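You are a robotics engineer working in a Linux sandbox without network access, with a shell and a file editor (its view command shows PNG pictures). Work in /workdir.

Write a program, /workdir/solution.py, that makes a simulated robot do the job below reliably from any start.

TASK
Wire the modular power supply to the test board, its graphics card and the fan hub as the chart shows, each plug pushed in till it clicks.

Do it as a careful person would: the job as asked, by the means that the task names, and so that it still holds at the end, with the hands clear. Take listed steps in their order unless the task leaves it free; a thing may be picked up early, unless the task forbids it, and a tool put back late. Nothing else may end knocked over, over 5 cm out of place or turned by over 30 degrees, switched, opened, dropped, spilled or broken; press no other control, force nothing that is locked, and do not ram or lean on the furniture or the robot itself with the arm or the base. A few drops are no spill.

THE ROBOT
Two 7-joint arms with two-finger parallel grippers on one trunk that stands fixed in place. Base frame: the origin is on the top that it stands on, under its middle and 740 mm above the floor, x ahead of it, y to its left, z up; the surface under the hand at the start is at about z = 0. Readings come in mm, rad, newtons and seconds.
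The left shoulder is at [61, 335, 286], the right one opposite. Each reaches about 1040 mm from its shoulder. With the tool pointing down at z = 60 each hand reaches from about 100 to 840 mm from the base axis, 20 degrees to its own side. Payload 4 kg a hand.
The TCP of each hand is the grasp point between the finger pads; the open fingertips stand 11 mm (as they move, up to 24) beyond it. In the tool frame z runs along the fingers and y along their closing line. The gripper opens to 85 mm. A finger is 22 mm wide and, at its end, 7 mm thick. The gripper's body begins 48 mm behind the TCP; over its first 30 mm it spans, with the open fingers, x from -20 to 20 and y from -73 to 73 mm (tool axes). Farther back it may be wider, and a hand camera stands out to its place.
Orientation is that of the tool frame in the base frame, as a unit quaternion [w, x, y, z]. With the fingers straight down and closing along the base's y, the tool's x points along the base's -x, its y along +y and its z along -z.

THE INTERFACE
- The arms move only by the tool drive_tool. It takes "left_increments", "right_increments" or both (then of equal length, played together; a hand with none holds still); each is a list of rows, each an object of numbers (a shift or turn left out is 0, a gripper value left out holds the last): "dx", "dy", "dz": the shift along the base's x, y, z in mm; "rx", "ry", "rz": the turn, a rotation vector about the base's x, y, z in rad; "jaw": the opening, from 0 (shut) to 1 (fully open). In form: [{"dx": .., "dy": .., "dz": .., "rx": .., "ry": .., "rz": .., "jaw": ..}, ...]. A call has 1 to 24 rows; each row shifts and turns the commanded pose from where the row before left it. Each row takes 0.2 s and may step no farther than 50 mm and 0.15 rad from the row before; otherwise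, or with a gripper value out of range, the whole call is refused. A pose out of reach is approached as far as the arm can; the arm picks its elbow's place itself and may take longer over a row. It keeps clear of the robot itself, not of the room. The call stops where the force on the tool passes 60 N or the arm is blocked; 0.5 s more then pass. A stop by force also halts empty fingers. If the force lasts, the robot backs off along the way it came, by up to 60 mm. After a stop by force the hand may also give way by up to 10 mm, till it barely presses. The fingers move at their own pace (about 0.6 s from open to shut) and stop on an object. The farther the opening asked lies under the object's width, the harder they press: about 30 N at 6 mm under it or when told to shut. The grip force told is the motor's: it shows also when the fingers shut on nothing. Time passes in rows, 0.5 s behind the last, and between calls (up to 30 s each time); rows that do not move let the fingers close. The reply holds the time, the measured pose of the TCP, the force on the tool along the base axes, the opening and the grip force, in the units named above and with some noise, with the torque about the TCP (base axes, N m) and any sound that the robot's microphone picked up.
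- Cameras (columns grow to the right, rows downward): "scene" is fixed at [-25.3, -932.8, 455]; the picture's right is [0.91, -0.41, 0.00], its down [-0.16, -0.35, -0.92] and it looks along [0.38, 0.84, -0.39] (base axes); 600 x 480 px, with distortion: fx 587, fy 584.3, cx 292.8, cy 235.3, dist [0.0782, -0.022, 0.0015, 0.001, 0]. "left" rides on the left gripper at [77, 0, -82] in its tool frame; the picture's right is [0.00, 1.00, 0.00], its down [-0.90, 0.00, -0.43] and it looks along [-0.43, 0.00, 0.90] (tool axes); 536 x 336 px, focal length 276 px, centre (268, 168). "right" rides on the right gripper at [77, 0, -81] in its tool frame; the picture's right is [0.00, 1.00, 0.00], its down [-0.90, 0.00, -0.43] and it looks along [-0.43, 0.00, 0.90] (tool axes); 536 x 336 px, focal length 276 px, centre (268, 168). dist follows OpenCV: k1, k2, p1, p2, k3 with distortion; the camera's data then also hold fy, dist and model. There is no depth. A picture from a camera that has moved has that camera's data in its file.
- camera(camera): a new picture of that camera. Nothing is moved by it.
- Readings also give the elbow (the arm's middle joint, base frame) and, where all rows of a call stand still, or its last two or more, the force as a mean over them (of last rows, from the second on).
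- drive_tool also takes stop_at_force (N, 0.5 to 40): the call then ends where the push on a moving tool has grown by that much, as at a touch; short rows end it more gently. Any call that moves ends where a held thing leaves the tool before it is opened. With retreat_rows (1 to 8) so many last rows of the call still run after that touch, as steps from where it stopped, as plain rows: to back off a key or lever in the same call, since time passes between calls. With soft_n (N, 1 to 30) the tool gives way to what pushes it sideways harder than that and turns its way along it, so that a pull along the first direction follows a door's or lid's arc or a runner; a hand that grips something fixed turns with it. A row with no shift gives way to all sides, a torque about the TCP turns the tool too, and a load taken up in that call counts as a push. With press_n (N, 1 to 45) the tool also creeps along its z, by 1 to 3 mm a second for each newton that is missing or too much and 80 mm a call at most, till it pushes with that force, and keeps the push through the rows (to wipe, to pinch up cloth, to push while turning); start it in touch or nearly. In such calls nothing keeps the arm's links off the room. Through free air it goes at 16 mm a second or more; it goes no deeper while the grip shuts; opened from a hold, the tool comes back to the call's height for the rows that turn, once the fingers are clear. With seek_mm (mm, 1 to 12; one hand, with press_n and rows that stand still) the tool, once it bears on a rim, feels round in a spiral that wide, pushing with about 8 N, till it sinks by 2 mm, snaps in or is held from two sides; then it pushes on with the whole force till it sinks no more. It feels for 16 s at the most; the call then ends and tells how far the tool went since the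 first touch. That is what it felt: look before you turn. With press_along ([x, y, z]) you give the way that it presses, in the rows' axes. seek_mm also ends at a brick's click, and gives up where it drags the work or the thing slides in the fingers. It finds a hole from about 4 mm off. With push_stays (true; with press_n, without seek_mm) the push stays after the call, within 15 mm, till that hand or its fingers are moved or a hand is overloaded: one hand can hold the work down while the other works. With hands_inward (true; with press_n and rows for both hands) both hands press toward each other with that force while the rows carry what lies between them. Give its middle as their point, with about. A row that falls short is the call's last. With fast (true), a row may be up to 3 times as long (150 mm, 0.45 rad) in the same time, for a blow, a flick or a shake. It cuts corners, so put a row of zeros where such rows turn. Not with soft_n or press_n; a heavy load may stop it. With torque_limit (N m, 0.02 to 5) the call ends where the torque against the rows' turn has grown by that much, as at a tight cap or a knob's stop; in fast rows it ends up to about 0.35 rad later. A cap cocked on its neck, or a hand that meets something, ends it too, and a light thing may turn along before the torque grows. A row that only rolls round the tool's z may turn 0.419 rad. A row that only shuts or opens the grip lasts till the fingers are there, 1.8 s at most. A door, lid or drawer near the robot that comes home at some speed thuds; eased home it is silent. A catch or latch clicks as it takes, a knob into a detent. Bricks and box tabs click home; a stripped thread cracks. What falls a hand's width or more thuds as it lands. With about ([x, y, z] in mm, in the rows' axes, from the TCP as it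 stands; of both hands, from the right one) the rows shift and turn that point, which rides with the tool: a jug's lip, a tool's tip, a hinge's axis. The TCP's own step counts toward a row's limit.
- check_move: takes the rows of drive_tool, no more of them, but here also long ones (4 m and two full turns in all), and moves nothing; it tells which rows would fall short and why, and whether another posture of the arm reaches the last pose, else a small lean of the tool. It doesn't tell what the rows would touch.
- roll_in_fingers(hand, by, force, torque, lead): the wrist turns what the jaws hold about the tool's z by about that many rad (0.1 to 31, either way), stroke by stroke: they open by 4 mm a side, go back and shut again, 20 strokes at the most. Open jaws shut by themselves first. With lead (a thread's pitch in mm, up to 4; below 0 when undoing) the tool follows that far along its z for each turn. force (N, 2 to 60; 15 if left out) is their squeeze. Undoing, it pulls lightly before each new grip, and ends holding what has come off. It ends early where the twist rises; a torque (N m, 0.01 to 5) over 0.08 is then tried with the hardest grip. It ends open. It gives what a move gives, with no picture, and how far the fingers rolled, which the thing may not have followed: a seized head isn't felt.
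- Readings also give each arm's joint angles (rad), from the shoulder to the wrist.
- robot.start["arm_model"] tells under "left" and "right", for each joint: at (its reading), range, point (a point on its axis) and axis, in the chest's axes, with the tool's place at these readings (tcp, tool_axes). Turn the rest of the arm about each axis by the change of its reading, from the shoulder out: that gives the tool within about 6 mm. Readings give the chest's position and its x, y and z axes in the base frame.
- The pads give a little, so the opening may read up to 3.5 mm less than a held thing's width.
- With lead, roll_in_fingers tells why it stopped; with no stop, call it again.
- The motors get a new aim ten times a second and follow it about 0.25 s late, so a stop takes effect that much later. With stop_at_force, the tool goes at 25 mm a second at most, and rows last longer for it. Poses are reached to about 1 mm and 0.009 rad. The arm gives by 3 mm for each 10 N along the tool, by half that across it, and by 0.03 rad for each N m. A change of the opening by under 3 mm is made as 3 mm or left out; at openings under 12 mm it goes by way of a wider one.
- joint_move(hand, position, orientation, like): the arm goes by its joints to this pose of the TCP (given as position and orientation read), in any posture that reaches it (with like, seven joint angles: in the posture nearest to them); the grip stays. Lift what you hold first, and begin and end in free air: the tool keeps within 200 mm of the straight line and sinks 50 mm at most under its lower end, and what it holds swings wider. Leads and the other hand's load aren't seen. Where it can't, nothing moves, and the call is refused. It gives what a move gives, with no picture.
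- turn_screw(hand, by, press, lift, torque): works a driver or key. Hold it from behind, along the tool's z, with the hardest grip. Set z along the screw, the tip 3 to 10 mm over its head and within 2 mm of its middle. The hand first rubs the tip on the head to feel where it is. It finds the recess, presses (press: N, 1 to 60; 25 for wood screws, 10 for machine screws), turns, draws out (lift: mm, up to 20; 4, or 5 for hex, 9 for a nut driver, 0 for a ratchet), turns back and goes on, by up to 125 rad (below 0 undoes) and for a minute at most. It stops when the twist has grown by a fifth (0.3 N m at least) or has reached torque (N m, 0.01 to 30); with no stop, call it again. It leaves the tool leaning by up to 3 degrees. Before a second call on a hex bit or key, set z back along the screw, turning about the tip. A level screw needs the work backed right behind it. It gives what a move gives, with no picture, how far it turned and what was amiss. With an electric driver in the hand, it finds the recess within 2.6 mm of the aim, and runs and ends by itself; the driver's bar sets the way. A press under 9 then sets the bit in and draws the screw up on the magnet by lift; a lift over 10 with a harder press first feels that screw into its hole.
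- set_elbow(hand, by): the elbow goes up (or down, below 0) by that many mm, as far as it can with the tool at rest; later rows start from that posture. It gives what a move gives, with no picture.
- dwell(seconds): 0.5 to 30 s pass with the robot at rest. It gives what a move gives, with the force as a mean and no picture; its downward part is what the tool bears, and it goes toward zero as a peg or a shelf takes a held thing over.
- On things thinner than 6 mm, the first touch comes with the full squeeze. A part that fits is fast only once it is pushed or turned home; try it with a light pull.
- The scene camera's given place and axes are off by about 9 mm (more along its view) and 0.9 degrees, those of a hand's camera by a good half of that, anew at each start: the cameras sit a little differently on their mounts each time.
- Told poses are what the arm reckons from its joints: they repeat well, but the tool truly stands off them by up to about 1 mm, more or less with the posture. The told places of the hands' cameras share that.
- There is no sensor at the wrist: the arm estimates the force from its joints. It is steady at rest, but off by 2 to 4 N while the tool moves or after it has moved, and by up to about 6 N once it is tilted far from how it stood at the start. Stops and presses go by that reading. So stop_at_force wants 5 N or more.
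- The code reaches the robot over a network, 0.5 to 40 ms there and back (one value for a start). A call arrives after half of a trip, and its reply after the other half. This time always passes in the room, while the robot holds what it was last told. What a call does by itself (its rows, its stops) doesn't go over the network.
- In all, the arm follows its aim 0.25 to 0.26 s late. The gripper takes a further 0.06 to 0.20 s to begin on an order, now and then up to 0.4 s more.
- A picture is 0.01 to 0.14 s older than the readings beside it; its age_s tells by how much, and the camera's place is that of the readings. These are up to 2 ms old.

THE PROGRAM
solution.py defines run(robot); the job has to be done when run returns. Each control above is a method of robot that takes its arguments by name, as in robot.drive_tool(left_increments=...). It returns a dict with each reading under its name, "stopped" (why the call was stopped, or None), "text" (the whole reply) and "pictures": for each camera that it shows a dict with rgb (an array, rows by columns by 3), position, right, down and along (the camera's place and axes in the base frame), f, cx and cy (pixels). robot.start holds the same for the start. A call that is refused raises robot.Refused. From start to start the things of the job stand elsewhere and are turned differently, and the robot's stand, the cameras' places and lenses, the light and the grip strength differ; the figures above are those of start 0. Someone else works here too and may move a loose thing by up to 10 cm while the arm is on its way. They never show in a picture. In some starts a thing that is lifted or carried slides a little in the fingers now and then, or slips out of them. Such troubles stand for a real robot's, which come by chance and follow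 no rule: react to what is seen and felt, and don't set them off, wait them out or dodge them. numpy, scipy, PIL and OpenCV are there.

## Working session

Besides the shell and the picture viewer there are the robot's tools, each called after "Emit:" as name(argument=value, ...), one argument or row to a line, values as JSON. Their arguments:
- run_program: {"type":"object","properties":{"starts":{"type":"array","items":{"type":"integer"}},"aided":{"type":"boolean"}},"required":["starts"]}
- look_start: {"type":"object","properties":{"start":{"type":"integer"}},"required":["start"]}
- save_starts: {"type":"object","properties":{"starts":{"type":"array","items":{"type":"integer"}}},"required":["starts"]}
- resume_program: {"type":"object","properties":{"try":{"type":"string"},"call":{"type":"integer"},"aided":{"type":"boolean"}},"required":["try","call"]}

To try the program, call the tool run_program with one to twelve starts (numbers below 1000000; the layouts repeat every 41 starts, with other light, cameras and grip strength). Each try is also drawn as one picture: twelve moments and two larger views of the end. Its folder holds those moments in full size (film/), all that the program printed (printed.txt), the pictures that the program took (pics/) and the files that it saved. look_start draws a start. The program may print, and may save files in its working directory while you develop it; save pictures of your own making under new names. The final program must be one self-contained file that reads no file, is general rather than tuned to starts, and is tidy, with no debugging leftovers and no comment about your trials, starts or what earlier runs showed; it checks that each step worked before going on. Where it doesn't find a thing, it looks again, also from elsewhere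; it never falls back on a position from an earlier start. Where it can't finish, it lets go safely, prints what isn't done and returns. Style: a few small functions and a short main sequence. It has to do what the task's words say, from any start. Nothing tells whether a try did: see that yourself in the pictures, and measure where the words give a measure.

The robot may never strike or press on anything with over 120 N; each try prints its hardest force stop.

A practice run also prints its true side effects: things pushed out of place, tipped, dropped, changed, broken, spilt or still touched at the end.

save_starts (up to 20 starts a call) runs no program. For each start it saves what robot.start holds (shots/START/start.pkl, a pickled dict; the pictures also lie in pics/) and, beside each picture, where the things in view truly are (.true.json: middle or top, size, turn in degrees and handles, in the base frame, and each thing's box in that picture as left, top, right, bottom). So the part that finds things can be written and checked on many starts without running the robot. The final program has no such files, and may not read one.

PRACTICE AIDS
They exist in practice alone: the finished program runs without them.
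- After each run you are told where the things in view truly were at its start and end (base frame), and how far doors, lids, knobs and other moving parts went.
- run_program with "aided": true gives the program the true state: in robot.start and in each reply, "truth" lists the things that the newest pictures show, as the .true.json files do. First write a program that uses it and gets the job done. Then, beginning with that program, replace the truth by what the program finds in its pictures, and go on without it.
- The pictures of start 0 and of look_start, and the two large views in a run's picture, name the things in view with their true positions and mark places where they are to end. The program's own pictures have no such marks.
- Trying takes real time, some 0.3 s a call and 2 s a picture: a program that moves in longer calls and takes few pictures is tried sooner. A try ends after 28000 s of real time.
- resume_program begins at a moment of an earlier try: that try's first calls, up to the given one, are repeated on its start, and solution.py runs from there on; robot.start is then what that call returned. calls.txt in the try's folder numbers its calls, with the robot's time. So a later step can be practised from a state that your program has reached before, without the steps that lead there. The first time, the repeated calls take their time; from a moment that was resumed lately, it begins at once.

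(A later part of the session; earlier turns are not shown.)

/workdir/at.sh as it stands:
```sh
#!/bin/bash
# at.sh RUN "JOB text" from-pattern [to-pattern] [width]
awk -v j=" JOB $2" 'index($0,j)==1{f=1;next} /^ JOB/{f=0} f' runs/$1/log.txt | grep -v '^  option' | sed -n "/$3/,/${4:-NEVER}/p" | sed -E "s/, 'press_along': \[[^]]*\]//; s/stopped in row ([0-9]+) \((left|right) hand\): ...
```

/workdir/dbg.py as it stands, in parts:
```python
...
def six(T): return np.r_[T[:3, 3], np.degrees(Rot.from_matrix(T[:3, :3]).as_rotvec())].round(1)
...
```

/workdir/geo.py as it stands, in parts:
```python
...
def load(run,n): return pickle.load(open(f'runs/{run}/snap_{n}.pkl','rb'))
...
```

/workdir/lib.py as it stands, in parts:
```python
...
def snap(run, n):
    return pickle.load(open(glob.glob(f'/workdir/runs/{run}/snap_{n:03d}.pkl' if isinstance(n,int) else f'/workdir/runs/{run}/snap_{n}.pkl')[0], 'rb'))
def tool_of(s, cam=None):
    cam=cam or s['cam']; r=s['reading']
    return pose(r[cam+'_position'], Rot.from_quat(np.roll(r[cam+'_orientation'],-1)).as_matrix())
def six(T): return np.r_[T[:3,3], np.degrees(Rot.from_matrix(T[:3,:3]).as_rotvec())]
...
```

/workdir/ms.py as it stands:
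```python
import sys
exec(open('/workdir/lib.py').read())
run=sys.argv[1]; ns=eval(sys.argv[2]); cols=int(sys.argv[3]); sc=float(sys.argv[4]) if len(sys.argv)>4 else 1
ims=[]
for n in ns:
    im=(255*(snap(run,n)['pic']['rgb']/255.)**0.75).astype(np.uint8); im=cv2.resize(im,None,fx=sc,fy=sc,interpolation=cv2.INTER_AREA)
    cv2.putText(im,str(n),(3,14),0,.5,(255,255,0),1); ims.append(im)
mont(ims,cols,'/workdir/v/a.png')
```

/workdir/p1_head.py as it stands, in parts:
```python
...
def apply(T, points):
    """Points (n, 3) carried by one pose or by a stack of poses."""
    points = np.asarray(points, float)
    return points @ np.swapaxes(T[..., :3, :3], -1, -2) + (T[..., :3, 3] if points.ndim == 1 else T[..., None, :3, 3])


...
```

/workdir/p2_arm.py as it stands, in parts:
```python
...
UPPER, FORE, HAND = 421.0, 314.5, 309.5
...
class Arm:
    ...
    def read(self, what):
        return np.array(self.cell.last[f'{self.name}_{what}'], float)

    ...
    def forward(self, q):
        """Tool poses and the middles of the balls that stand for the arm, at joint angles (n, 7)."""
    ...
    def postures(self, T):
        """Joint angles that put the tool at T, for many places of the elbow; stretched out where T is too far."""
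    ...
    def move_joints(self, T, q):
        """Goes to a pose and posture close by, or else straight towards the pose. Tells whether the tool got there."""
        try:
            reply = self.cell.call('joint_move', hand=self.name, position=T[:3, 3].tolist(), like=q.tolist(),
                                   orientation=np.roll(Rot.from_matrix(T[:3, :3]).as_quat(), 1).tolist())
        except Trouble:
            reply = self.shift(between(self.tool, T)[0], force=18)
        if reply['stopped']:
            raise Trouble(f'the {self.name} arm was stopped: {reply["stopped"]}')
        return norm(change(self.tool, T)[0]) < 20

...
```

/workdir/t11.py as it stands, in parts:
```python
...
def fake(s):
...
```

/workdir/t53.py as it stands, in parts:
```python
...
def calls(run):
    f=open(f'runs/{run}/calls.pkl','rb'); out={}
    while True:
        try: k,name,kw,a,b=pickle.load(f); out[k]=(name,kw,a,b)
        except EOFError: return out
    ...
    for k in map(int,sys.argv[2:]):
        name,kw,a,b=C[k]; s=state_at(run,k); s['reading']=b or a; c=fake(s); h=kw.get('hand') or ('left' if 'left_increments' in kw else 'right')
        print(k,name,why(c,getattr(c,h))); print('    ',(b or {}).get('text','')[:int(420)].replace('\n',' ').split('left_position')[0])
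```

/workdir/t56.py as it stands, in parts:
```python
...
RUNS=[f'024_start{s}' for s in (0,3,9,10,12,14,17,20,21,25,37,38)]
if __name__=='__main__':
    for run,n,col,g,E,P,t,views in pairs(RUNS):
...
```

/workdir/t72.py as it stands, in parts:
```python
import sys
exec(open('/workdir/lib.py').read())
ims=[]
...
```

```bash
cd /workdir && cat > t73.py <<'E'
exec(open('/workdir/lib.py').read())
def calls(run):
    with open(f'runs/{run}/calls.pkl','rb') as f:
        while True:
            try: yield pickle.load(f)
            except EOFError: return
if __name__=='__main__':
  for run in sorted(glob.glob('runs/02[45]_*')+glob.glob('runs/032_*')):
    run=run[5:]
    try: cs=list(calls(run))
    except FileNotFoundError: continue
    for k,name,kw,last,r in cs:
        if r and (l:=[key for key in r if 'leant' in key]):
            h='left' if 'left' in l[0] else 'right'
            print(run[4:],k,name[0],l[0][4:].replace('leant on something, up to ',''),'blk' if r['stopped'] else '', 'elbow',np.round(last[h+'_elbow']).astype(int),'->',np.round(r[h+'_elbow']).astype(int),'tcp',np.round(r[h+'_position']).astype(int), r.get('head pan, tilt',''))
E
python3 t73.py
```

```text
start17 1184 j left upper arm 23 N  elbow [  4 512 661] -> [ 59 534 654] tcp [316 388 336] 
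start17 1185 j left upper arm 31 N  elbow [ 59 534 654] -> [ 99 491 673] tcp [350 389 309] 
start17 1192 j left upper arm 19 N  elbow [217 488 643] -> [178 536 634] tcp [390 317 224] 
start17 1193 j left upper arm 19 N  elbow [178 536 634] -> [247 472 635] tcp [390 318  87] 
start21 278 d right wrist 35 N blk elbow [ 457 -357  423] -> [ 444 -362  456] tcp [ 356 -399  113] 
start21 279 d right wrist 30 N blk elbow [ 444 -362  456] -> [ 444 -364  455] tcp [ 356 -401  112] 
start21 280 d right wrist 47 N blk elbow [ 444 -364  455] -> [ 440 -366  462] tcp [ 356 -404  127] 
start21 281 d right wrist 37 N blk elbow [ 440 -366  462] -> [ 441 -368  461] tcp [ 356 -406  127] 
start21 282 d right wrist 44 N blk elbow [ 441 -368  461] -> [ 438 -369  468] tcp [ 356 -406  140] 
start21 283 d right wrist 50 N blk elbow [ 438 -369  468] -> [ 437 -373  467] tcp [ 356 -411  145] 
start21 284 d right wrist 50 N blk elbow [ 437 -373  467] -> [ 432 -380  476] tcp [ 356 -414  160] 
start21 285 d right wrist 6 N  elbow [ 432 -380  476] -> [ 427 -393  483] tcp [ 333 -433  165] 
start25 651 d right forearm 63 N blk elbow [ 367 -252  563] -> [ 369 -251  561] tcp [317 -22 226] 
start25 652 j right forearm 34 N blk elbow [ 369 -251  561] -> [ 360 -250  570] tcp [324 -36 224] 
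start25 653 d right forearm 12 N  elbow [ 360 -250  570] -> [ 360 -250  570] tcp [324 -36 224] 
start25 654 d right forearm 65 N blk elbow [ 360 -250  570] -> [ 360 -250  570] tcp [322 -39 227] 
start25 655 j right forearm 5 N  elbow [ 360 -250  570] -> [ 186 -284  685] tcp [ 407 -292  327] 
start25 731 d right forearm 65 N blk elbow [ 359 -216  559] -> [ 365 -221  555] tcp [302  23 236] 
start25 732 j right forearm 6 N  elbow [ 365 -221  555] -> [ 280 -217  626] tcp [233  80 321] 
start25 1524 d right wrist 46 N blk elbow [ 440 -381  460] -> [ 440 -501  346] tcp [ 227 -342  158] 
start25 1525 d right wrist 61 N blk elbow [ 440 -501  346] -> [ 434 -512  347] tcp [ 229 -340  162] 
start25 1526 d right wrist 54 N blk elbow [ 434 -512  347] -> [ 431 -519  348] tcp [ 231 -339  164] 
start25 1527 j right wrist 10 N  elbow [ 431 -519  348] -> [ 301 -328  631] tcp [ 263 -428  263] 
start53 569 j left forearm 9 N  elbow [324 278 609] -> [251 236 649] tcp [455 203 292] 
start61 1144 j left upper arm 49 N blk elbow [-48 490 660] -> [ 21 534 652] tcp [287 376 360] 
start61 1145 j left upper arm 14 N  elbow [ 21 534 652] -> [-12 436 687] tcp [286 331 380] 
start83 1726 d left upper arm 71 N blk elbow [ -2 485 672] -> [-31 516 652] tcp [241 471 334] 
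start87 446 j left upper arm 29 N blk elbow [375 218 541] -> [ 60 484 678] tcp [309 281 471] 
start87 447 j left upper arm 9 N  elbow [ 60 484 678] -> [ 71 402 700] tcp [282 224 450] 
start87 1417 j left upper arm 21 N blk elbow [381 169 505] -> [124 485 672] tcp [530 400 339] 
start87 1418 j left upper arm 6 N  elbow [124 485 672] -> [185 421 677] tcp [571 405 223] 
start87 1682 d left wrist 48 N blk elbow [456 251 406] -> [426 259 482] tcp [314 277 172] 
start87 1683 d left wrist 5 N  elbow [426 259 482] -> [413 252 501] tcp [289 269 187] 
start93 663 j left upper arm 22 N blk elbow [313 481 586] -> [228 533 614] tcp [418 123 317] 
start93 665 j left upper arm 24 N blk elbow [214 522 628] -> [158 534 641] tcp [384 134 369] 
start93 666 d left upper arm 5 N  elbow [158 534 641] -> [159 534 641] tcp [384 134 369] 
start93 667 d left upper arm 62 N blk elbow [159 534 641] -> [151 534 643] tcp [383 145 382] 
start93 668 j left upper arm 14 N  elbow [151 534 643] -> [ 96 434 692] tcp [334 145 386] 
start97 536 d left upper arm 69 N blk elbow [363 492 529] -> [333 539 528] tcp [508  29 232] 
start97 537 j left upper arm 11 N  elbow [333 539 528] -> [299 391 627] tcp [488 137 131] 
```

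```bash
cd /workdir && cat > t74.py <<'E'
from t73 import *
for run in sorted(glob.glob('runs/02[45]_*')+glob.glob('runs/032_*')):
    run=run[5:]
    cs=list(calls(run)); st=snap(run,10)['state']; bench=st['keep_out'][0][0]; psu=st['things']['power supply'][0]
    E=np.array([r['left_elbow'] for k,name,kw,last,r in cs if r]); 
    ev=[(k,np.round(r['left_elbow']).astype(int).tolist(),apply(inv(bench),np.array(r['left_elbow']))[1].round()) for k,name,kw,last,r in cs if r and any('upper arm leant' in key for key in r) and r['stopped']]
    print(run[4:],'bench',six(bench)[[0,1,5]].round(1),'max elbow y',E[:,1].max().round(),'in bench',apply(inv(bench),E)[:,1].max().round(),ev)
E
python3 t74.py
```

```text
start0 bench [ 463.3 -190.4    1.4] max elbow y 369.0 in bench 565.0 []
start10 bench [ 511.2 -143.3    0.3] max elbow y 518.0 in bench 664.0 []
start12 bench [ 411.  -242.9    0.3] max elbow y 401.0 in bench 645.0 []
start14 bench [ 516.2 -140.4    1.3] max elbow y 514.0 in bench 664.0 []
start17 bench [ 515.9 -143.     0.7] max elbow y 536.0 in bench 683.0 []
start20 bench [ 517.8 -144.     1.7] max elbow y 506.0 in bench 664.0 []
start21 bench [ 363.2 -192.2    0.6] max elbow y 438.0 in bench 632.0 []
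start25 bench [ 361.9 -243.3    0.4] max elbow y 394.0 in bench 639.0 []
start3 bench [461.2 -92.6   0.8] max elbow y 564.0 in bench 660.0 []
start37 bench [ 419.6 -142.9   -0.1] max elbow y 516.0 in bench 658.0 []
start38 bench [ 463.2 -191.3    1.1] max elbow y 382.0 in bench 576.0 []
start9 bench [ 414.6 -193.9    0.6] max elbow y 364.0 in bench 561.0 []
start41 bench [ 464.9 -191.4    0.5] max elbow y 400.0 in bench 597.0 []
start44 bench [463.4 -92.2   0.9] max elbow y 567.0 in bench 667.0 []
start50 bench [ 415.1 -190.7    1.1] max elbow y 359.0 in bench 558.0 []
start51 bench [ 513.1 -143.2    0.3] max elbow y 510.0 in bench 656.0 []
start53 bench [ 415.3 -241.9    0.6] max elbow y 399.0 in bench 646.0 []
start55 bench [ 513.7 -141.7    1. ] max elbow y 512.0 in bench 660.0 []
start58 bench [ 516.3 -142.8    0.5] max elbow y 494.0 in bench 642.0 []
start61 bench [ 511.3 -142.5    0.2] max elbow y 534.0 in bench 678.0 [(1144, [21, 534, 652], np.float64(678.0))]
start62 bench [ 366.7 -198.4   -1.4] max elbow y 414.0 in bench 610.0 []
start66 bench [ 366.2 -245.5   -0.4] max elbow y 371.0 in bench 613.0 []
start78 bench [ 412.2 -140.4    1.1] max elbow y 525.0 in bench 672.0 []
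start79 bench [ 466.1 -192.5    1. ] max elbow y 454.0 in bench 650.0 []
start100 bench [ 513.4 -142.     0.2] max elbow y 526.0 in bench 669.0 []
start83 bench [ 513.7 -141.8    0.5] max elbow y 523.0 in bench 669.0 [(1726, [-31, 516, 652], np.float64(662.0))]
start84 bench [ 517.5 -143.1    0.9] max elbow y 489.0 in bench 642.0 []
start86 bench [ 512.5 -142.3    0.2] max elbow y 506.0 in bench 650.0 []
start87 bench [ 462.6 -191.     1. ] max elbow y 485.0 in bench 682.0 [(446, [60, 484, 678], np.float64(682.0)), (1417, [124, 485, 672], np.float64(682.0))]
start88 bench [510.6 -93.9   0.2] max elbow y 548.0 in bench 643.0 []
start89 bench [ 462.3 -142.2    0.7] max elbow y 520.0 in bench 666.0 []
start90 bench [ 512.9 -146.6   -0. ] max elbow y 524.0 in bench 670.0 []
start93 bench [ 514.3 -141.7    0.5] max elbow y 534.0 in bench 679.0 [(663, [228, 533, 614], np.float64(677.0)), (665, [158, 534, 641], np.float64(679.0)), (667, [151, 534, 643], np.float64(679.0))]
start95 bench [ 512.8 -141.1    1. ] max elbow y 514.0 in bench 661.0 []
start97 bench [ 513.6 -142.7    0.2] max elbow y 539.0 in bench 682.0 [(536, [333, 539, 528], np.float64(682.0))]
start98 bench [ 513.8 -147.1    0.3] max elbow y 498.0 in bench 647.0 []
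```

```bash
cd /workdir && cat t11.py | head -30; cat > t75.py <<'E'
from t73 import *
def elbow(q,side=1):
    q=np.array(q)*[-side,1,side,1,side,1,side]
    return np.array([60.,330*side,286])+UPPER*Rot.from_euler('ZYZ',q[:3]).as_matrix()[:,2]
a=[];b=[];c=[]
for run in sorted(glob.glob('runs/032_*')):
    run=run[5:]; cs=list(calls(run)); bench=snap(run,10)['state']['keep_out'][0][0]
    yb=lambda p: apply(inv(bench),np.array(p,float))[1]
    for k,name,kw,last,r in cs:
        if not r: continue
        if name=='joint_move' and kw['hand']=='left':
            if not r['stopped']:
                a.append(r['left_elbow']-elbow(kw['like'])); b.append(r['left_elbow']-elbow(r['left_joint angles']))
            if yb(r['left_elbow'])>660: print(run[4:],k,'jm from',yb(last['left_elbow']).round(),'plan',yb(elbow(kw['like'])).round(),'got',yb(r['left_elbow']).round(),np.round(last['left_joint angles'],1),np.round(kw['like'],1))
        elif 'left_increments' in kw:
            d=np.subtract(r['left_elbow'],last['left_elbow']); c.append(d)
            if yb(r['left_elbow'])>660 and d[1]>5: print(run[4:],k,'dr from',yb(last['left_elbow']).round(),'got',yb(r['left_elbow']).round(),np.subtract(r['left_position'],last['left_position']).round())
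for x in (a,b,c): print(np.percentile(x,[0,1,50,99,100],axis=0).round().T.tolist())
E
python3 t75.py
```

```text
from lib import *
def fake(s):
    c=Cell.__new__(Cell); c.last=dict(s['reading']); st=s['state']; th=st['things']
    if 'seated' in st: c.things,c.seated,c.keep_out=dict(th),dict(st['seated']),list(st['keep_out'])
    else:
        c.things={k:v for k,v in th.items() if isinstance(k,str) and k!='walls'}; c.seated={k:v for k,v in th.items() if isinstance(k,tuple)}; c.keep_out=[th['walls']]
        if len(c.seated)>=2: c.keep_out.append((th['power supply'][0],BLACK_LOOP))
    c.last['pictures']={n:dict(position=[0,0,0],right=[1,0,0],down=[0,1,0],along=[0,0,1]) for n in ('left','right')}
    c.left,c.right=c.arms=Arm(c,'left'),Arm(c,'right')
    for a in c.arms:
        a.lens=st['lens'][a.name]; a.tint=st['tint'][a.name]
        a.rest=st['rest'][a.name] if 'rest' in st else np.array([.8,-.3,.5,2,.1,1.4,2.7] if a.side>0 else [-1.4,.6,-2.3,2,.4,1.6,2.2])
    for a in c.arms:
        if 1: a.rest=min([a.plan([pose([250,y*a.side,400],turn('ZY',0,180))]) for y in ((430,400) if a.side>0 else (580,550))],key=lambda w:w[0])[1][0]
    return c
def fakejob(c,colour,fixture):
    j=Record(colour=colour,fixture=fixture,tried=[],attempts=1,vain_searches=0,since=0,home=np.array([330.,-300 if colour in('black','blue') else 300,0])); j.socket=c.socket(j)
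    j.anchor=next((T for (_,k),(T,_) in c.seated.items() if k==colour),None); j.takes=socket_grips(c,j); return j
start100 742 jm from 631.0 plan 654.0 got 669.0 [ 0.9 -0.5  0.7  1.8  0.3  1.7  2.9] [ 1.6 -0.4  1.4  1.8  0.1  1.5  2.8]
start83 1168 jm from 633.0 plan 645.0 got 661.0 [ 0.9 -0.5  0.7  1.8  0.3  1.7  2.9] [ 1.5 -0.4  1.4  1.6  0.1  1.7  2.7]
start83 1220 jm from 632.0 plan 652.0 got 663.0 [ 0.9 -0.5  0.7  1.8  0.3  1.7  2.9] [ 1.3 -0.4  1.1  1.6  0.2  1.8  2.8]
start83 1421 jm from 633.0 plan 653.0 got 669.0 [ 0.9 -0.5  0.7  1.8  0.3  1.7  2.9] [ 1.6 -0.4  1.4  1.6  0.1  1.7  2.7]
start83 1720 dr from 611.0 got 662.0 [-10.  47.  35.]
start83 1726 dr from 631.0 got 662.0 [-55. -28.  -1.]
start87 446 jm from 411.0 plan 448.0 got 682.0 [-2.8 -0.9 -2.5  1.3 -0.6  2.1 -0.1] [-2.9 -0.8 -2.6  1.4 -0.5  2.2  0.1]
start87 1417 jm from 361.0 plan 419.0 got 682.0 [-2.7 -1.  -2.4  2.5  3.1  1.2  1.3] [-2.7 -0.6 -2.6  2.6  2.9  1.   1.8]
start89 478 jm from 586.0 plan 647.0 got 661.0 [-0.4  0.7 -1.   1.9 -2.8 -1.1 -1. ] [-0.5  1.  -1.1  1.7 -2.8 -1.3 -1.2]
start89 720 jm from 637.0 plan 652.0 got 666.0 [ 0.9 -0.5  0.7  1.8  0.3  1.7  2.9] [ 1.6 -0.4  1.4  1.8  0.1  1.5  2.8]
start90 819 dr from 655.0 got 670.0 [10. 53. 26.]
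start93 661 dr from 653.0 got 674.0 [ 3. 57. 18.]
start93 663 jm from 625.0 plan 676.0 got 677.0 [ 2.5 -0.8  2.4  1.8 -0.7  0.9  2.6] [ 2.1 -0.6  1.9  1.9 -0.5  1.2  2.7]
start93 664 jm from 677.0 plan 651.0 got 666.0 [ 2.2 -0.7  2.   1.9 -0.5  1.1  2.6] [ 2.3 -0.6  1.9  1.9 -0.6  0.9  2.6]
start93 665 jm from 666.0 plan 658.0 got 679.0 [ 2.2 -0.6  1.8  1.9 -0.5  0.9  2.6] [ 1.5 -0.4  1.3  1.8 -0.2  1.6  2.4]
start93 703 jm from 635.0 plan 652.0 got 664.0 [ 0.9 -0.5  0.7  1.8  0.3  1.7  2.9] [ 1.3 -0.4  1.1  1.8  0.2  1.7  2.8]
start93 704 jm from 664.0 plan 646.0 got 665.0 [ 1.3 -0.5  1.1  1.8  0.2  1.7  2.8] [ 1.6 -0.4  1.6  1.7  0.1  1.6  2.8]
start95 554 jm from 585.0 plan 646.0 got 661.0 [ 1.7 -0.3  1.4  1.6  0.3  1.6  2.7] [ 2.3 -0.6  1.7  1.6  0.2  1.5  2.7]
start97 536 dr from 635.0 got 682.0 [-20.  34.  38.]
[[-30.0, -15.0, 1.0, 14.0, 26.0], [-145.0, -21.0, 7.0, 24.0, 86.0], [-25.0, -14.0, -1.0, 12.0, 18.0]]
[[-17.0, -14.0, 3.0, 12.0, 15.0], [-17.0, -16.0, 2.0, 8.0, 11.0], [-7.0, -6.0, -1.0, 4.0, 5.0]]
[[-109.0, -34.0, 0.0, 31.0, 57.0], [-63.0, -21.0, 0.0, 35.0, 96.0], [-42.0, -21.0, 0.0, 35.0, 76.0]]
```

```bash
cd /workdir && cat > t76.py <<'E'
from t73 import *
from t11 import fake
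Q=[];err=[]
for run in sorted(glob.glob('runs/032_*')+glob.glob('runs/025_*')):
    run=run[5:]; cs=list(calls(run)); c=fake(snap(run,10))
    for k,name,kw,last,r in cs:
        if name=='joint_move':
            h=kw['hand']; like=np.array(kw['like'])
            if not r: print(run,k,h[0],'REFUSED',np.round(last[h+'_joint angles'],1),like.round(2)); continue
            q=np.array(r[h+'_joint angles']); dq=np.abs(q-like).max()
            if dq>0.7 and (not r['stopped'] or 'blocked' in r['stopped']): print(run,k,h[0],np.round(last[h+'_joint angles'],1),like.round(2),q.round(1))
            elif not r['stopped']: Q.append(q)
        elif r and not r['stopped']:
            h='left' if 'left_increments' in kw else 'right'; a=getattr(c,h)
            if norm(np.subtract(r[h+'_position'],last[h+'_position']))>40 and 'press_n' not in kw:
                c.last=r; near=a.postures(a.tool); q0=np.array(last[h+'_joint angles']); q=near[norm(near-q0,axis=1).argmin()]
                E=lambda q: a.forward(q)[1][0,3]
                err.append((norm(E(q)-E(a.joints)),norm(E(q0)-E(a.joints))))
print(np.percentile(Q,[0,0.1,1,99,99.9,100],axis=0).round(2)); print(np.percentile(err,[50,90,99,100],axis=0).round(),len(err))
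E
python3 t76.py 2>&1 | cut -c1-200; python3 -c "
import pickle; d=pickle.load(open('shots/0/start.pkl','rb'))
for j in d['arm_model']['left']['joints'] if 'joints' in d['arm_model']['left'] else d['arm_model']['left'].items(): print(j)"
```

```text
025_start41 463 l REFUSED [-2.6 -1.1 -0.   2.4  1.   2.  -2.2] [-2.32 -0.84 -0.35  2.15  0.29  1.98 -2.11]
025_start50 1332 r REFUSED [-0.4  1.   0.5  2.  -0.7  1.8 -2.4] [-0.79  1.18  0.    2.08 -0.76  1.74 -2.68]
025_start53 573 l REFUSED [-1.  -0.3 -0.4  1.4  2.9 -1.7  0.6] [-1.62 -0.82 -0.69  1.5   2.85 -1.6   1.23]
025_start53 822 r REFUSED [-0.3  0.5  0.7  1.9 -0.3  1.7 -2.6] [-0.99  1.29  0.25  2.09 -0.68  1.85 -2.83]
025_start53 825 r REFUSED [-0.7  1.1  0.5  2.  -0.5  1.9 -2.7] [-0.99  1.29  0.25  2.09 -0.68  1.85 -2.83]
025_start53 977 r REFUSED [-0.2  0.5  0.6  1.9 -0.3  1.7 -2.6] [-0.89  1.17  0.14  2.18 -0.78  1.73 -2.76]
025_start53 980 r REFUSED [-0.6  0.9  0.4  2.1 -0.6  1.8 -2.7] [-0.89  1.17  0.14  2.18 -0.78  1.73 -2.76]
025_start61 1489 l REFUSED [1.  0.2 0.  1.7 0.7 1.7 2.9] [ 1.23  0.78 -0.6   1.58  1.04  1.66  2.91]
025_start61 1492 l REFUSED [ 1.2  0.6 -0.4  1.6  0.9  1.7  2.9] [ 1.23  0.78 -0.6   1.58  1.04  1.66  2.91]
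025_start66 709 r REFUSED [ 0.9  0.2 -0.1  1.8  0.8  1.1 -2.1] [ 1.15  0.48 -0.58  1.83  1.12  0.84 -1.86]
025_start66 712 r REFUSED [ 1.1  0.4 -0.4  1.9  1.   0.9 -2. ] [ 1.15  0.48 -0.58  1.83  1.12  0.84 -1.86]
025_start66 717 r REFUSED [ 1.   0.3 -0.5  2.   1.3  0.7 -2. ] [ 1.15  0.48 -0.58  1.83  1.12  0.84 -1.86]
025_start79 76 l [-1.5 -0.4 -0.4  1.8 -0.1  1.9 -2.2] [-1.98 -1.09  0.06  1.49 -0.53  1.37 -1.87] [-0.6 -0.5 -0.9  1.5 -2.  -1.9 -0.2]
025_start79 78 l REFUSED [-0.5 -0.3 -0.9  1.3 -2.  -1.9 -0.3] [-0.67 -0.39 -0.96  1.55 -1.79 -1.28 -0.56]
032_start83 1725 l REFUSED [ 1.1 -0.4  0.9  2.   0.7  1.5  1.8] [ 0.89 -0.58  0.77  2.06  0.24  1.78  2.59]
032_start87 446 l [-2.8 -0.9 -2.5  1.3 -0.6  2.1 -0.1] [-2.89 -0.81 -2.62  1.39 -0.49  2.18  0.09] [-1.5  0.4 -1.9  1.4  0.   1.8 -0.9]
032_start87 1409 l REFUSED [-2.8 -1.2 -2.5  2.4  2.9  1.3  1.3] [-2.78 -0.72 -2.63  2.69  2.97  1.15  1.46]
032_start87 1411 l REFUSED [-2.7 -1.  -2.4  2.5  3.1  1.3  1.3] [-2.74 -0.6  -2.62  2.75  2.89  1.02  1.54]
032_start87 1413 l REFUSED [-2.7 -1.  -2.4  2.5  3.1  1.3  1.3] [-2.67 -0.49 -2.84  2.62  2.78  0.94  1.5 ]
032_start87 1415 l REFUSED [-2.7 -1.  -2.4  2.5  3.1  1.2  1.3] [-2.51 -0.35 -2.79  2.85  2.73  1.28  1.65]
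032_start87 1417 l [-2.7 -1.  -2.4  2.5  3.1  1.2  1.3] [-2.71 -0.65 -2.65  2.56  2.94  1.02  1.77] [-1.1  0.4 -1.6  2.4  2.1  1.1  2.3]
032_start87 1563 l [-2.4  0.2 -2.2  2.4  1.  -0.4 -0.3] [-2.65  0.01 -2.37  2.25  0.16  0.1  -0.13] [-2.5 -0.  -2.1  2.2 -0.7  0.1  0.8]
032_start89 498 l REFUSED [ 0.1 -0.2 -0.4  1.6 -1.8 -0.2  0. ] [ 0.3  -0.77 -0.01  1.76 -1.36  0.21  0.73]
[[-2.98 -1.67 -2.93  0.26 -2.91 -2.01 -2.99]
 [-2.86 -1.33 -2.69  0.35 -2.84 -1.96 -2.89]
 [-2.73 -1.12 -2.57  0.78 -2.77 -1.82 -2.77]
 [ 2.57  1.04  2.21  2.31  2.86  1.87  2.88]
 [ 2.74  1.25  2.49  2.4   2.94  1.99  2.9 ]
 [ 2.91  1.86  2.59  2.47  2.99  2.05  2.96]]
[[ 12.  41.]
 [ 26.  74.]
 [ 48. 118.]
 [323. 292.]] 805
('at', [0.17471, 0.61087, -0.56112, 1.13569, 0.31172, 1.4748, 2.46144])
('range', [[-3.05433, 3.05433], [-2.19911, 2.19911], [-3.05433, 3.05433], [0.03491, 2.53073], [-3.05433, 3.05433], [-2.04204, 2.04204], [-3.05433, 3.05433]])
('point', [[60.0, 330.0, -128.3], [60.9, 335.3, 0.0], [180.9, 320.6, 172.4], [296.1, 294.8, 346.6], [453.6, 159.3, 328.7], [535.4, 92.8, 318.6], [535.4, 92.6, 151.2]])
('axis', [[0.0, 0.0, -1.0], [0.1739, 0.9848, 0.0], [0.5649, -0.0997, 0.8191], [0.5765, 0.758, -0.3053], [0.7735, -0.6266, -0.0952], [0.6295, 0.777, 0.0], [0.0005, -0.0004, -1.0]])
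('slides', [False, False, False, False, False, False, False])
('tcp', [535.5, 92.6, 9.1])
('tool_axes', [[-1.0, 0.0007, -0.0005], [0.0007, 1.0, -0.0004], [0.0005, -0.0004, -1.0]])
```

```bash
cd /workdir && ./at.sh 032_start87 "white test board 1" "handover [0-9]" "" 200 | sed 's/{head pan[^}]*}//' | grep -v " jm " | head -75
```

```text
handover 20 [378.1 141. 158.2 -66.1 109.9 33.9]
#511 dr l 1045.0 [250.4,430.0,399.8] F [-1.8,0.1,-0.4] w 40.2 0.0 
#514 snap 78 right
#515 snap 79 left
refit white [376.3 139.1 157.6] [-115 55 -178] [ 1.1 0.6 -2.3 -0.6 0.5 -1.2] 96 106 [0.27 0.33] | truth-est [0.7 0.1 0.4] yaw 63.0 tilt 35 z [144.0,183.0]
#516 dr l 1054.3 [391.3,172.0,200.4] F [-3.9,1.7,4.7] w 40.6 1.5 {saf: 20} 
#517 snap 80 right
#518 snap 81 left
refit white [378.4 139.1 156.8] [-115 57 -178] [-1. -0.1 1.3 -0.4 -2.4 0. ] 116 118 [0.3 0.34] | truth-est [ 1.4 -0.2 0.1] yaw 62.0 tilt 36 z [143.0,181.0]
#519 dr l 1056.7 [388.4,161.2,190.7] F [-4.2,2.5,4.5] w 40.6 2.0 {saf: 20} 
take 80 [-0.2 -0. -1. ] -4 [7.6]
#520 dr l 1058.0 [385.4,153.6,182.2] F [-3.1,3.4,4.6] w 40.6 2.3 {saf: 8} 
#521 dr l 1059.2 [385.6,153.8,182.7] F [-3.9,3.8,5.5] w 18.7 38.8 
#522 dr r 1060.3 [369.0,116.4,161.4] F [4.1,-4.5,-3.3] w 29.2 0.2 
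#523 dr r 1061.7 [355.1,101.6,166.5] F [1.2,1.4,-1.4] w 29.6 0.1 {saf: 20} 
#524 dr r 1064.6 [334.6,64.8,208.7] F [1.2,-0.9,-1.0] w 30.0 0.0 {saf: 12} 
#531 snap 82 left
sockets [-0. 0.7 -0.1]
refit white [411.9 66.5 64.4] [-140 89 -141] [ 0.1 0.3 -0.2 0.4 1.1 -0.7] -80 -79 [ 0.08 -0.53] | truth-est [ 4.1 -0.6 2.3] yaw 0.0 tilt 14 z [49.0,89.0]
ready white [411.9 66.5 64.4] [-140 89 -141] | truth-est [ 4.1 -0.6 2.3] yaw 0.0 tilt 14 z [49.0,89.0]
#532 dr l 1077.9 [410.3,70.6,82.0] F [-1.2,0.3,0.5] w 18.7 38.7 {saf: 20} 
#533 dr l 1080.0 [410.5,70.5,75.9] F [-0.8,-0.8,0.5] w 18.7 39.0 {saf: 6} STOP8 touch
#534 dr l 1082.0 [410.9,70.2,75.7] F [-1.8,-0.8,10.4] w 18.7 38.8 {press_n: 12} 
rim -2.9
#535 dr l 1083.0 [409.7,70.6,81.7] F [-1.7,-1.3,-0.5] w 18.7 39.3 {saf: 20} 
#536 dr l 1083.8 [410.8,61.8,81.6] F [-1.7,-0.7,0.2] w 18.7 38.4 {saf: 20} 
#537 dr l 1085.8 [411.4,62.1,76.9] F [-0.4,-0.6,0.3] w 18.7 38.5 {saf: 6} STOP7 touch
#538 dr l 1087.7 [411.7,62.2,76.8] F [-2.9,2.0,12.4] w 18.7 38.9 {press_n: 12} 
rim -4.0
#539 dr l 1088.5 [410.8,61.5,78.3] F [-0.6,-0.2,-0.6] w 18.7 39.2 {saf: 20} 
#540 dr l 1089.3 [410.9,66.7,78.2] F [-0.4,-1.0,1.0] w 18.7 38.5 {saf: 20} 
#541 dr l 1090.0 [410.3,65.8,78.4] F [-0.6,-1.7,1.7] w 18.7 38.9 {saf: 20} 
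#542 dr l 1091.9 [411.2,65.6,75.2] F [-2.3,2.0,12.4] w 18.7 38.8 {press_n: 12} 
hop 0 0 0.5 [-0.6 0.4]
#543 dr l 1092.8 [410.7,65.7,79.7] F [-1.0,-0.4,1.5] w 18.7 38.9 {saf: 20} 
#544 dr l 1093.6 [412.8,66.9,78.6] F [-1.8,-0.1,1.2] w 18.7 38.6 {saf: 20} 
#545 dr l 1094.3 [412.4,65.9,77.3] F [-1.9,-1.7,1.3] w 18.7 38.3 {saf: 20} 
#546 dr l 1096.2 [412.9,65.4,73.7] F [-2.7,-1.1,12.1] w 18.7 38.9 {press_n: 12} 
hop 0 1.8 2.0 [-0.9 2.1]
#547 dr l 1098.2 [414.4,66.0,72.0] F [-1.6,1.8,19.4] w 18.7 38.9 {press_n: 20,soft_n: 3} 
#548 dr l 1100.1 [415.5,66.3,70.5] F [-2.6,1.2,24.9] w 18.7 38.7 {press_n: 26,soft_n: 3} 
steer 3.1
#549 dr l 1101.8 [414.2,66.0,71.0] F [5.4,-0.1,3.2] w 18.7 38.7 {press_n: 5} 
#550 dr l 1103.7 [414.4,66.2,70.3] F [0.7,3.5,26.0] w 19.1 39.0 {press_n: 26} 
steer 2.0
#551 dr l 1105.5 [413.4,66.3,70.6] F [8.0,-0.7,4.3] w 18.7 38.5 {press_n: 5} 
#552 dr l 1107.4 [413.1,66.3,68.9] F [3.5,3.2,25.1] w 19.1 38.4 {press_n: 26} 
steer 0.7
#553 dr l 1109.1 [411.7,66.1,69.4] F [10.9,0.3,4.1] w 18.7 38.9 {press_n: 5} 
#554 dr l 1111.1 [411.4,66.6,66.5] F [5.0,3.3,24.8] w 19.1 39.2 {press_n: 26} 
#555 dr l 1113.0 [410.9,66.6,64.7] F [3.6,3.4,30.5] w 18.7 39.1 {press_n: 31} 
depth 8.1 False
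#556 dr l 1113.7 [410.9,67.0,65.1] F [6.8,-1.9,8.2] w 18.7 39.2 
#557 dr l 1114.5 [411.3,66.9,65.1] F [2.3,-2.4,3.8] w 18.7 38.8 
#558 dr l 1115.2 [411.5,67.0,65.1] F [-0.7,-1.5,5.5] w 18.7 38.7 
#559 dr l 1115.9 [411.6,67.0,65.1] F [-1.8,-2.8,1.9] w 18.7 38.9 
#560 dr l 1117.0 [411.8,67.5,65.9] F [-1.4,-7.2,-0.3] w 18.7 39.5 
#561 dr l 1118.2 [411.9,66.6,66.0] F [-2.0,3.4,3.3] w 18.7 39.1 
#562 dr l 1119.3 [411.9,67.1,66.0] F [-1.6,-2.9,1.4] w 18.7 38.7 
caught 0.9
#563 dr l 1121.2 [412.1,67.1,64.9] F [-5.4,1.4,15.6] w 18.7 39.3 {press_n: 15} 
#564 dr l 1122.0 [412.0,67.2,65.4] F [1.0,-4.8,1.2] w 18.7 39.1 
#565 dr l 1122.7 [412.2,67.0,65.4] F [-2.7,-1.3,5.2] w 18.7 39.3 
#566 dr l 1124.0 [412.1,67.1,65.3] F [-1.8,-0.3,-0.3] w 32.8 0.1 
#567 dr l 1125.4 [402.1,67.2,81.8] F [-1.7,-1.9,0.8] w 32.8 0.1 {saf: 20} 
#568 dr l 1126.5 [402.1,67.2,81.7] F [-1.7,-1.9,0.9] w 9.4 0.0 
#569 dr l 1127.2 [402.4,66.8,80.2] F [-1.7,-0.6,0.1] w 9.4 0.1 {saf: 20} 
#570 dr l 1129.4 [402.8,66.9,68.3] F [-2.1,-1.5,2.0] w 9.4 0.1 {saf: 6} 
#571 dr l 1131.3 [402.6,66.5,57.4] F [-5.4,-0.3,18.8] w 10.1 2.4 {press_n: 20,soft_n: 3} 
#572 dr l 1133.2 [402.5,66.5,57.3] F [-5.5,0.0,28.4] w 10.1 2.3 {press_n: 27,soft_n: 3} 
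#573 dr l 1135.2 [402.4,66.5,57.2] F [-4.4,1.0,32.3] w 10.1 2.6 {press_n: 33,soft_n: 3} 
#574 dr l 1137.1 [401.8,65.8,56.9] F [-5.7,-1.3,39.4] w 10.5 3.5 {press_n: 39,soft_n: 3} 
#575 dr l 1139.0 [401.8,65.7,56.9] F [-5.0,0.1,45.3] w 10.5 3.1 {press_n: 45,soft_n: 3} 
#576 dr l 1141.0 [401.6,65.8,56.8] F [-3.6,0.8,45.1] w 10.5 3.5 {press_n: 45,soft_n: 3} 
wedge [12.7 23.7] 0
```

```bash
cd /workdir && grep -E "^ JOB white test|^  (ready|sockets)|^ depth" -B0 runs/032_start87/log.txt | cut -c1-150 | sed -n '9,40p'; grep -E "^  sockets" -B1 runs/032_start87/log.txt | grep snap | tr '\n' ' '; cat ov.py
```

```text
  ready black [348.3 -54.3  64.7] [ 40  89 130] | truth-est [-1.5  0.7  0.9] yaw -89.0 tilt 1 z [56.0, 93.0]
--
 depth 9.6 True
--
  sockets [0.9 0.3 1. ]
--
  ready blue [ 347.5 -232.6   30. ] [ 0  0 -1] | truth-est [-1.7  0.6  0.1] yaw 0.0 tilt 87 z [24.0, 40.0]
--
 depth 10.1 True
--
  sockets [ 0.   1.5 -0.8]
--
  ready blue [ 228.  -193.6   57.3] [98 90 97] | truth-est [-2.9 -0.3  1.1] yaw 0.0 tilt 3 z [50.0, 88.0]
--
 depth 12.0 True
--
 JOB white test board 0
--
 JOB white test board 1
--
  sockets [-0.   0.7 -0.1]
--
  ready white [411.9  66.5  64.4] [-140   89 -141] | truth-est [ 4.1 -0.6  2.3] yaw 0.0 tilt 14 z [49.0, 89.0]
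--
 depth 8.1 False
--
 JOB white test board 2
--
  sockets [ 2.7 -5.1  5. ]
--
  ready white [410.6  66.7  64.3] [37 88 37] | truth-est [-0.9 -0.5 -1.2] yaw 1.0 tilt 2 z [55.0, 92.0]
--
    #86 snap 15 left     #175 snap 27 left     #277 snap 43 right     #358 snap 55 left     #531 snap 82 left     #646 snap 94 right     #713 snap 96 left     #1036 snap 144 right     #1211 snap 169 right     #1736 snap 256 right     #1839 snap 270 left     #1927 snap 282 left # ov.py RUN "[snaps]" cols [half] [scale]: crops round the latest refit/plug estimate with overlay
import sys
exec(open('/workdir/lib.py').read())
run=sys.argv[1]; ns=eval(sys.argv[2]); cols=int(sys.argv[3]); half=int(sys.argv[4]) if len(sys.argv)>4 else 60; s=float(sys.argv[5]) if len(sys.argv)>5 else 3
N=pickle.load(open(f'runs/{run}/notes.pkl','rb')); ims=[]
for n in ns:
    k=next(k for k in N if k[0]>=n and k[1] in('refit','plug')); sn=snap(run,n); v=rview(sn)
    im=draw(v,[(PLUGS[k[2]],k[3])] if len(sys.argv)<=6 else [],apply(k[3],[-3.,0,0]),half,s); cv2.putText(im,str(n),(3,14),0,.5,(255,255,0),1); ims.append(im)
mont(ims,cols,'/workdir/v/a.png')
```

```bash
cd /workdir && grep -E "^  (refit|sockets)" runs/032_start87/log.txt | grep -A1 sockets | cut -c1-200 | sed -n '13,36p'; python3 ms.py 032_start87 "[82,94,95,96,144,169]" 3 1.2
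```

```text
  sockets [-0.   0.7 -0.1]
  refit white [411.9  66.5  64.4] [-140   89 -141] [ 0.1  0.3 -0.2  0.4  1.1 -0.7] -80 -79 [ 0.08 -0.53] | truth-est [ 4.1 -0.6  2.3] yaw 0.0 tilt 14 z [49.0, 89.0]
--
  sockets [ 2.7 -5.1  5. ]
  refit white [410.6  66.7  64.3] [37 88 37] [ 0.1  0.2  0.1 -0.1 -1.3  1.1] -7 -6 [ 0.27 -0.21] | truth-est [-0.9 -0.5 -1.2] yaw 1.0 tilt 2 z [55.0, 92.0]
  sockets [ 3.3 -2.3  5.2] [-1.1 -0.5  1.2]
  refit white [417.4  61.   58.5] [ 4 74  4] [  0.5  -0.1   1.5   0.6 -16.2   0.7] -34 -9 [ 0.21 -0.08] | truth-est [-2.6 -0.7  0.1] yaw 0.0 tilt 2 z [51.0, 89.0]
--
  sockets [ 0.9  1.7 -2.4]
  refit white [407.5  66.7  62.1] [-1 77 -1] [  1.7   0.4  -2.9   0.1 -13.3  -0.3] -54 -16 [ 0.25 -0.31] | truth-est [ 0.4 -0.7  5.8] yaw 1.0 tilt 2 z [53.0, 91.0]
--
  sockets [-0.9  0.5  1.8]
  refit white [409.5  67.1  63.3] [-2 76 -4] [  1.1  -0.1  -2.2  -0.8 -13.8  -0.7] -100 -65 [ 0.03 -0.48] | truth-est [ 1.1 -1.3  3.6] yaw -1.0 tilt 5 z [53.0, 92.0]
--
  sockets [-0.4  2.  -1.2]
  refit white [ 348.4 -157.3   62.9] [-2  3  0] [-0.1  0.3 -0.2 -0.4  3.1 -1.5] 30 34 [0.29 0.1 ] | truth-est [ 1.4 -1.9 -0.1] yaw 0.0 tilt 85 z [56.0, 73.0]
--
  sockets [ 1.5 -0.3  2.4]
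  refit red [252.8 -37.  147.9] [-85  88  94] [ 0.2 -0.5  0.4 -0.7  0.1  2.4] 12 11 [0.21 0.09] | truth-est [-0.3  1.3 -1. ] yaw 181.0 tilt 1 z [138.0, 176.0]
--
  sockets [-0.7  1.1 -1.2]
  refit red [ 346.7 -232.8   62.7] [-2 -1  1] [-0.8  0.5 -1.1  1.1 -0.7 -1.3] 47 53 [0.26 0.36] | truth-est [ 1.2 -1.4  0.6] yaw 0.0 tilt 89 z [58.0, 72.0]
```

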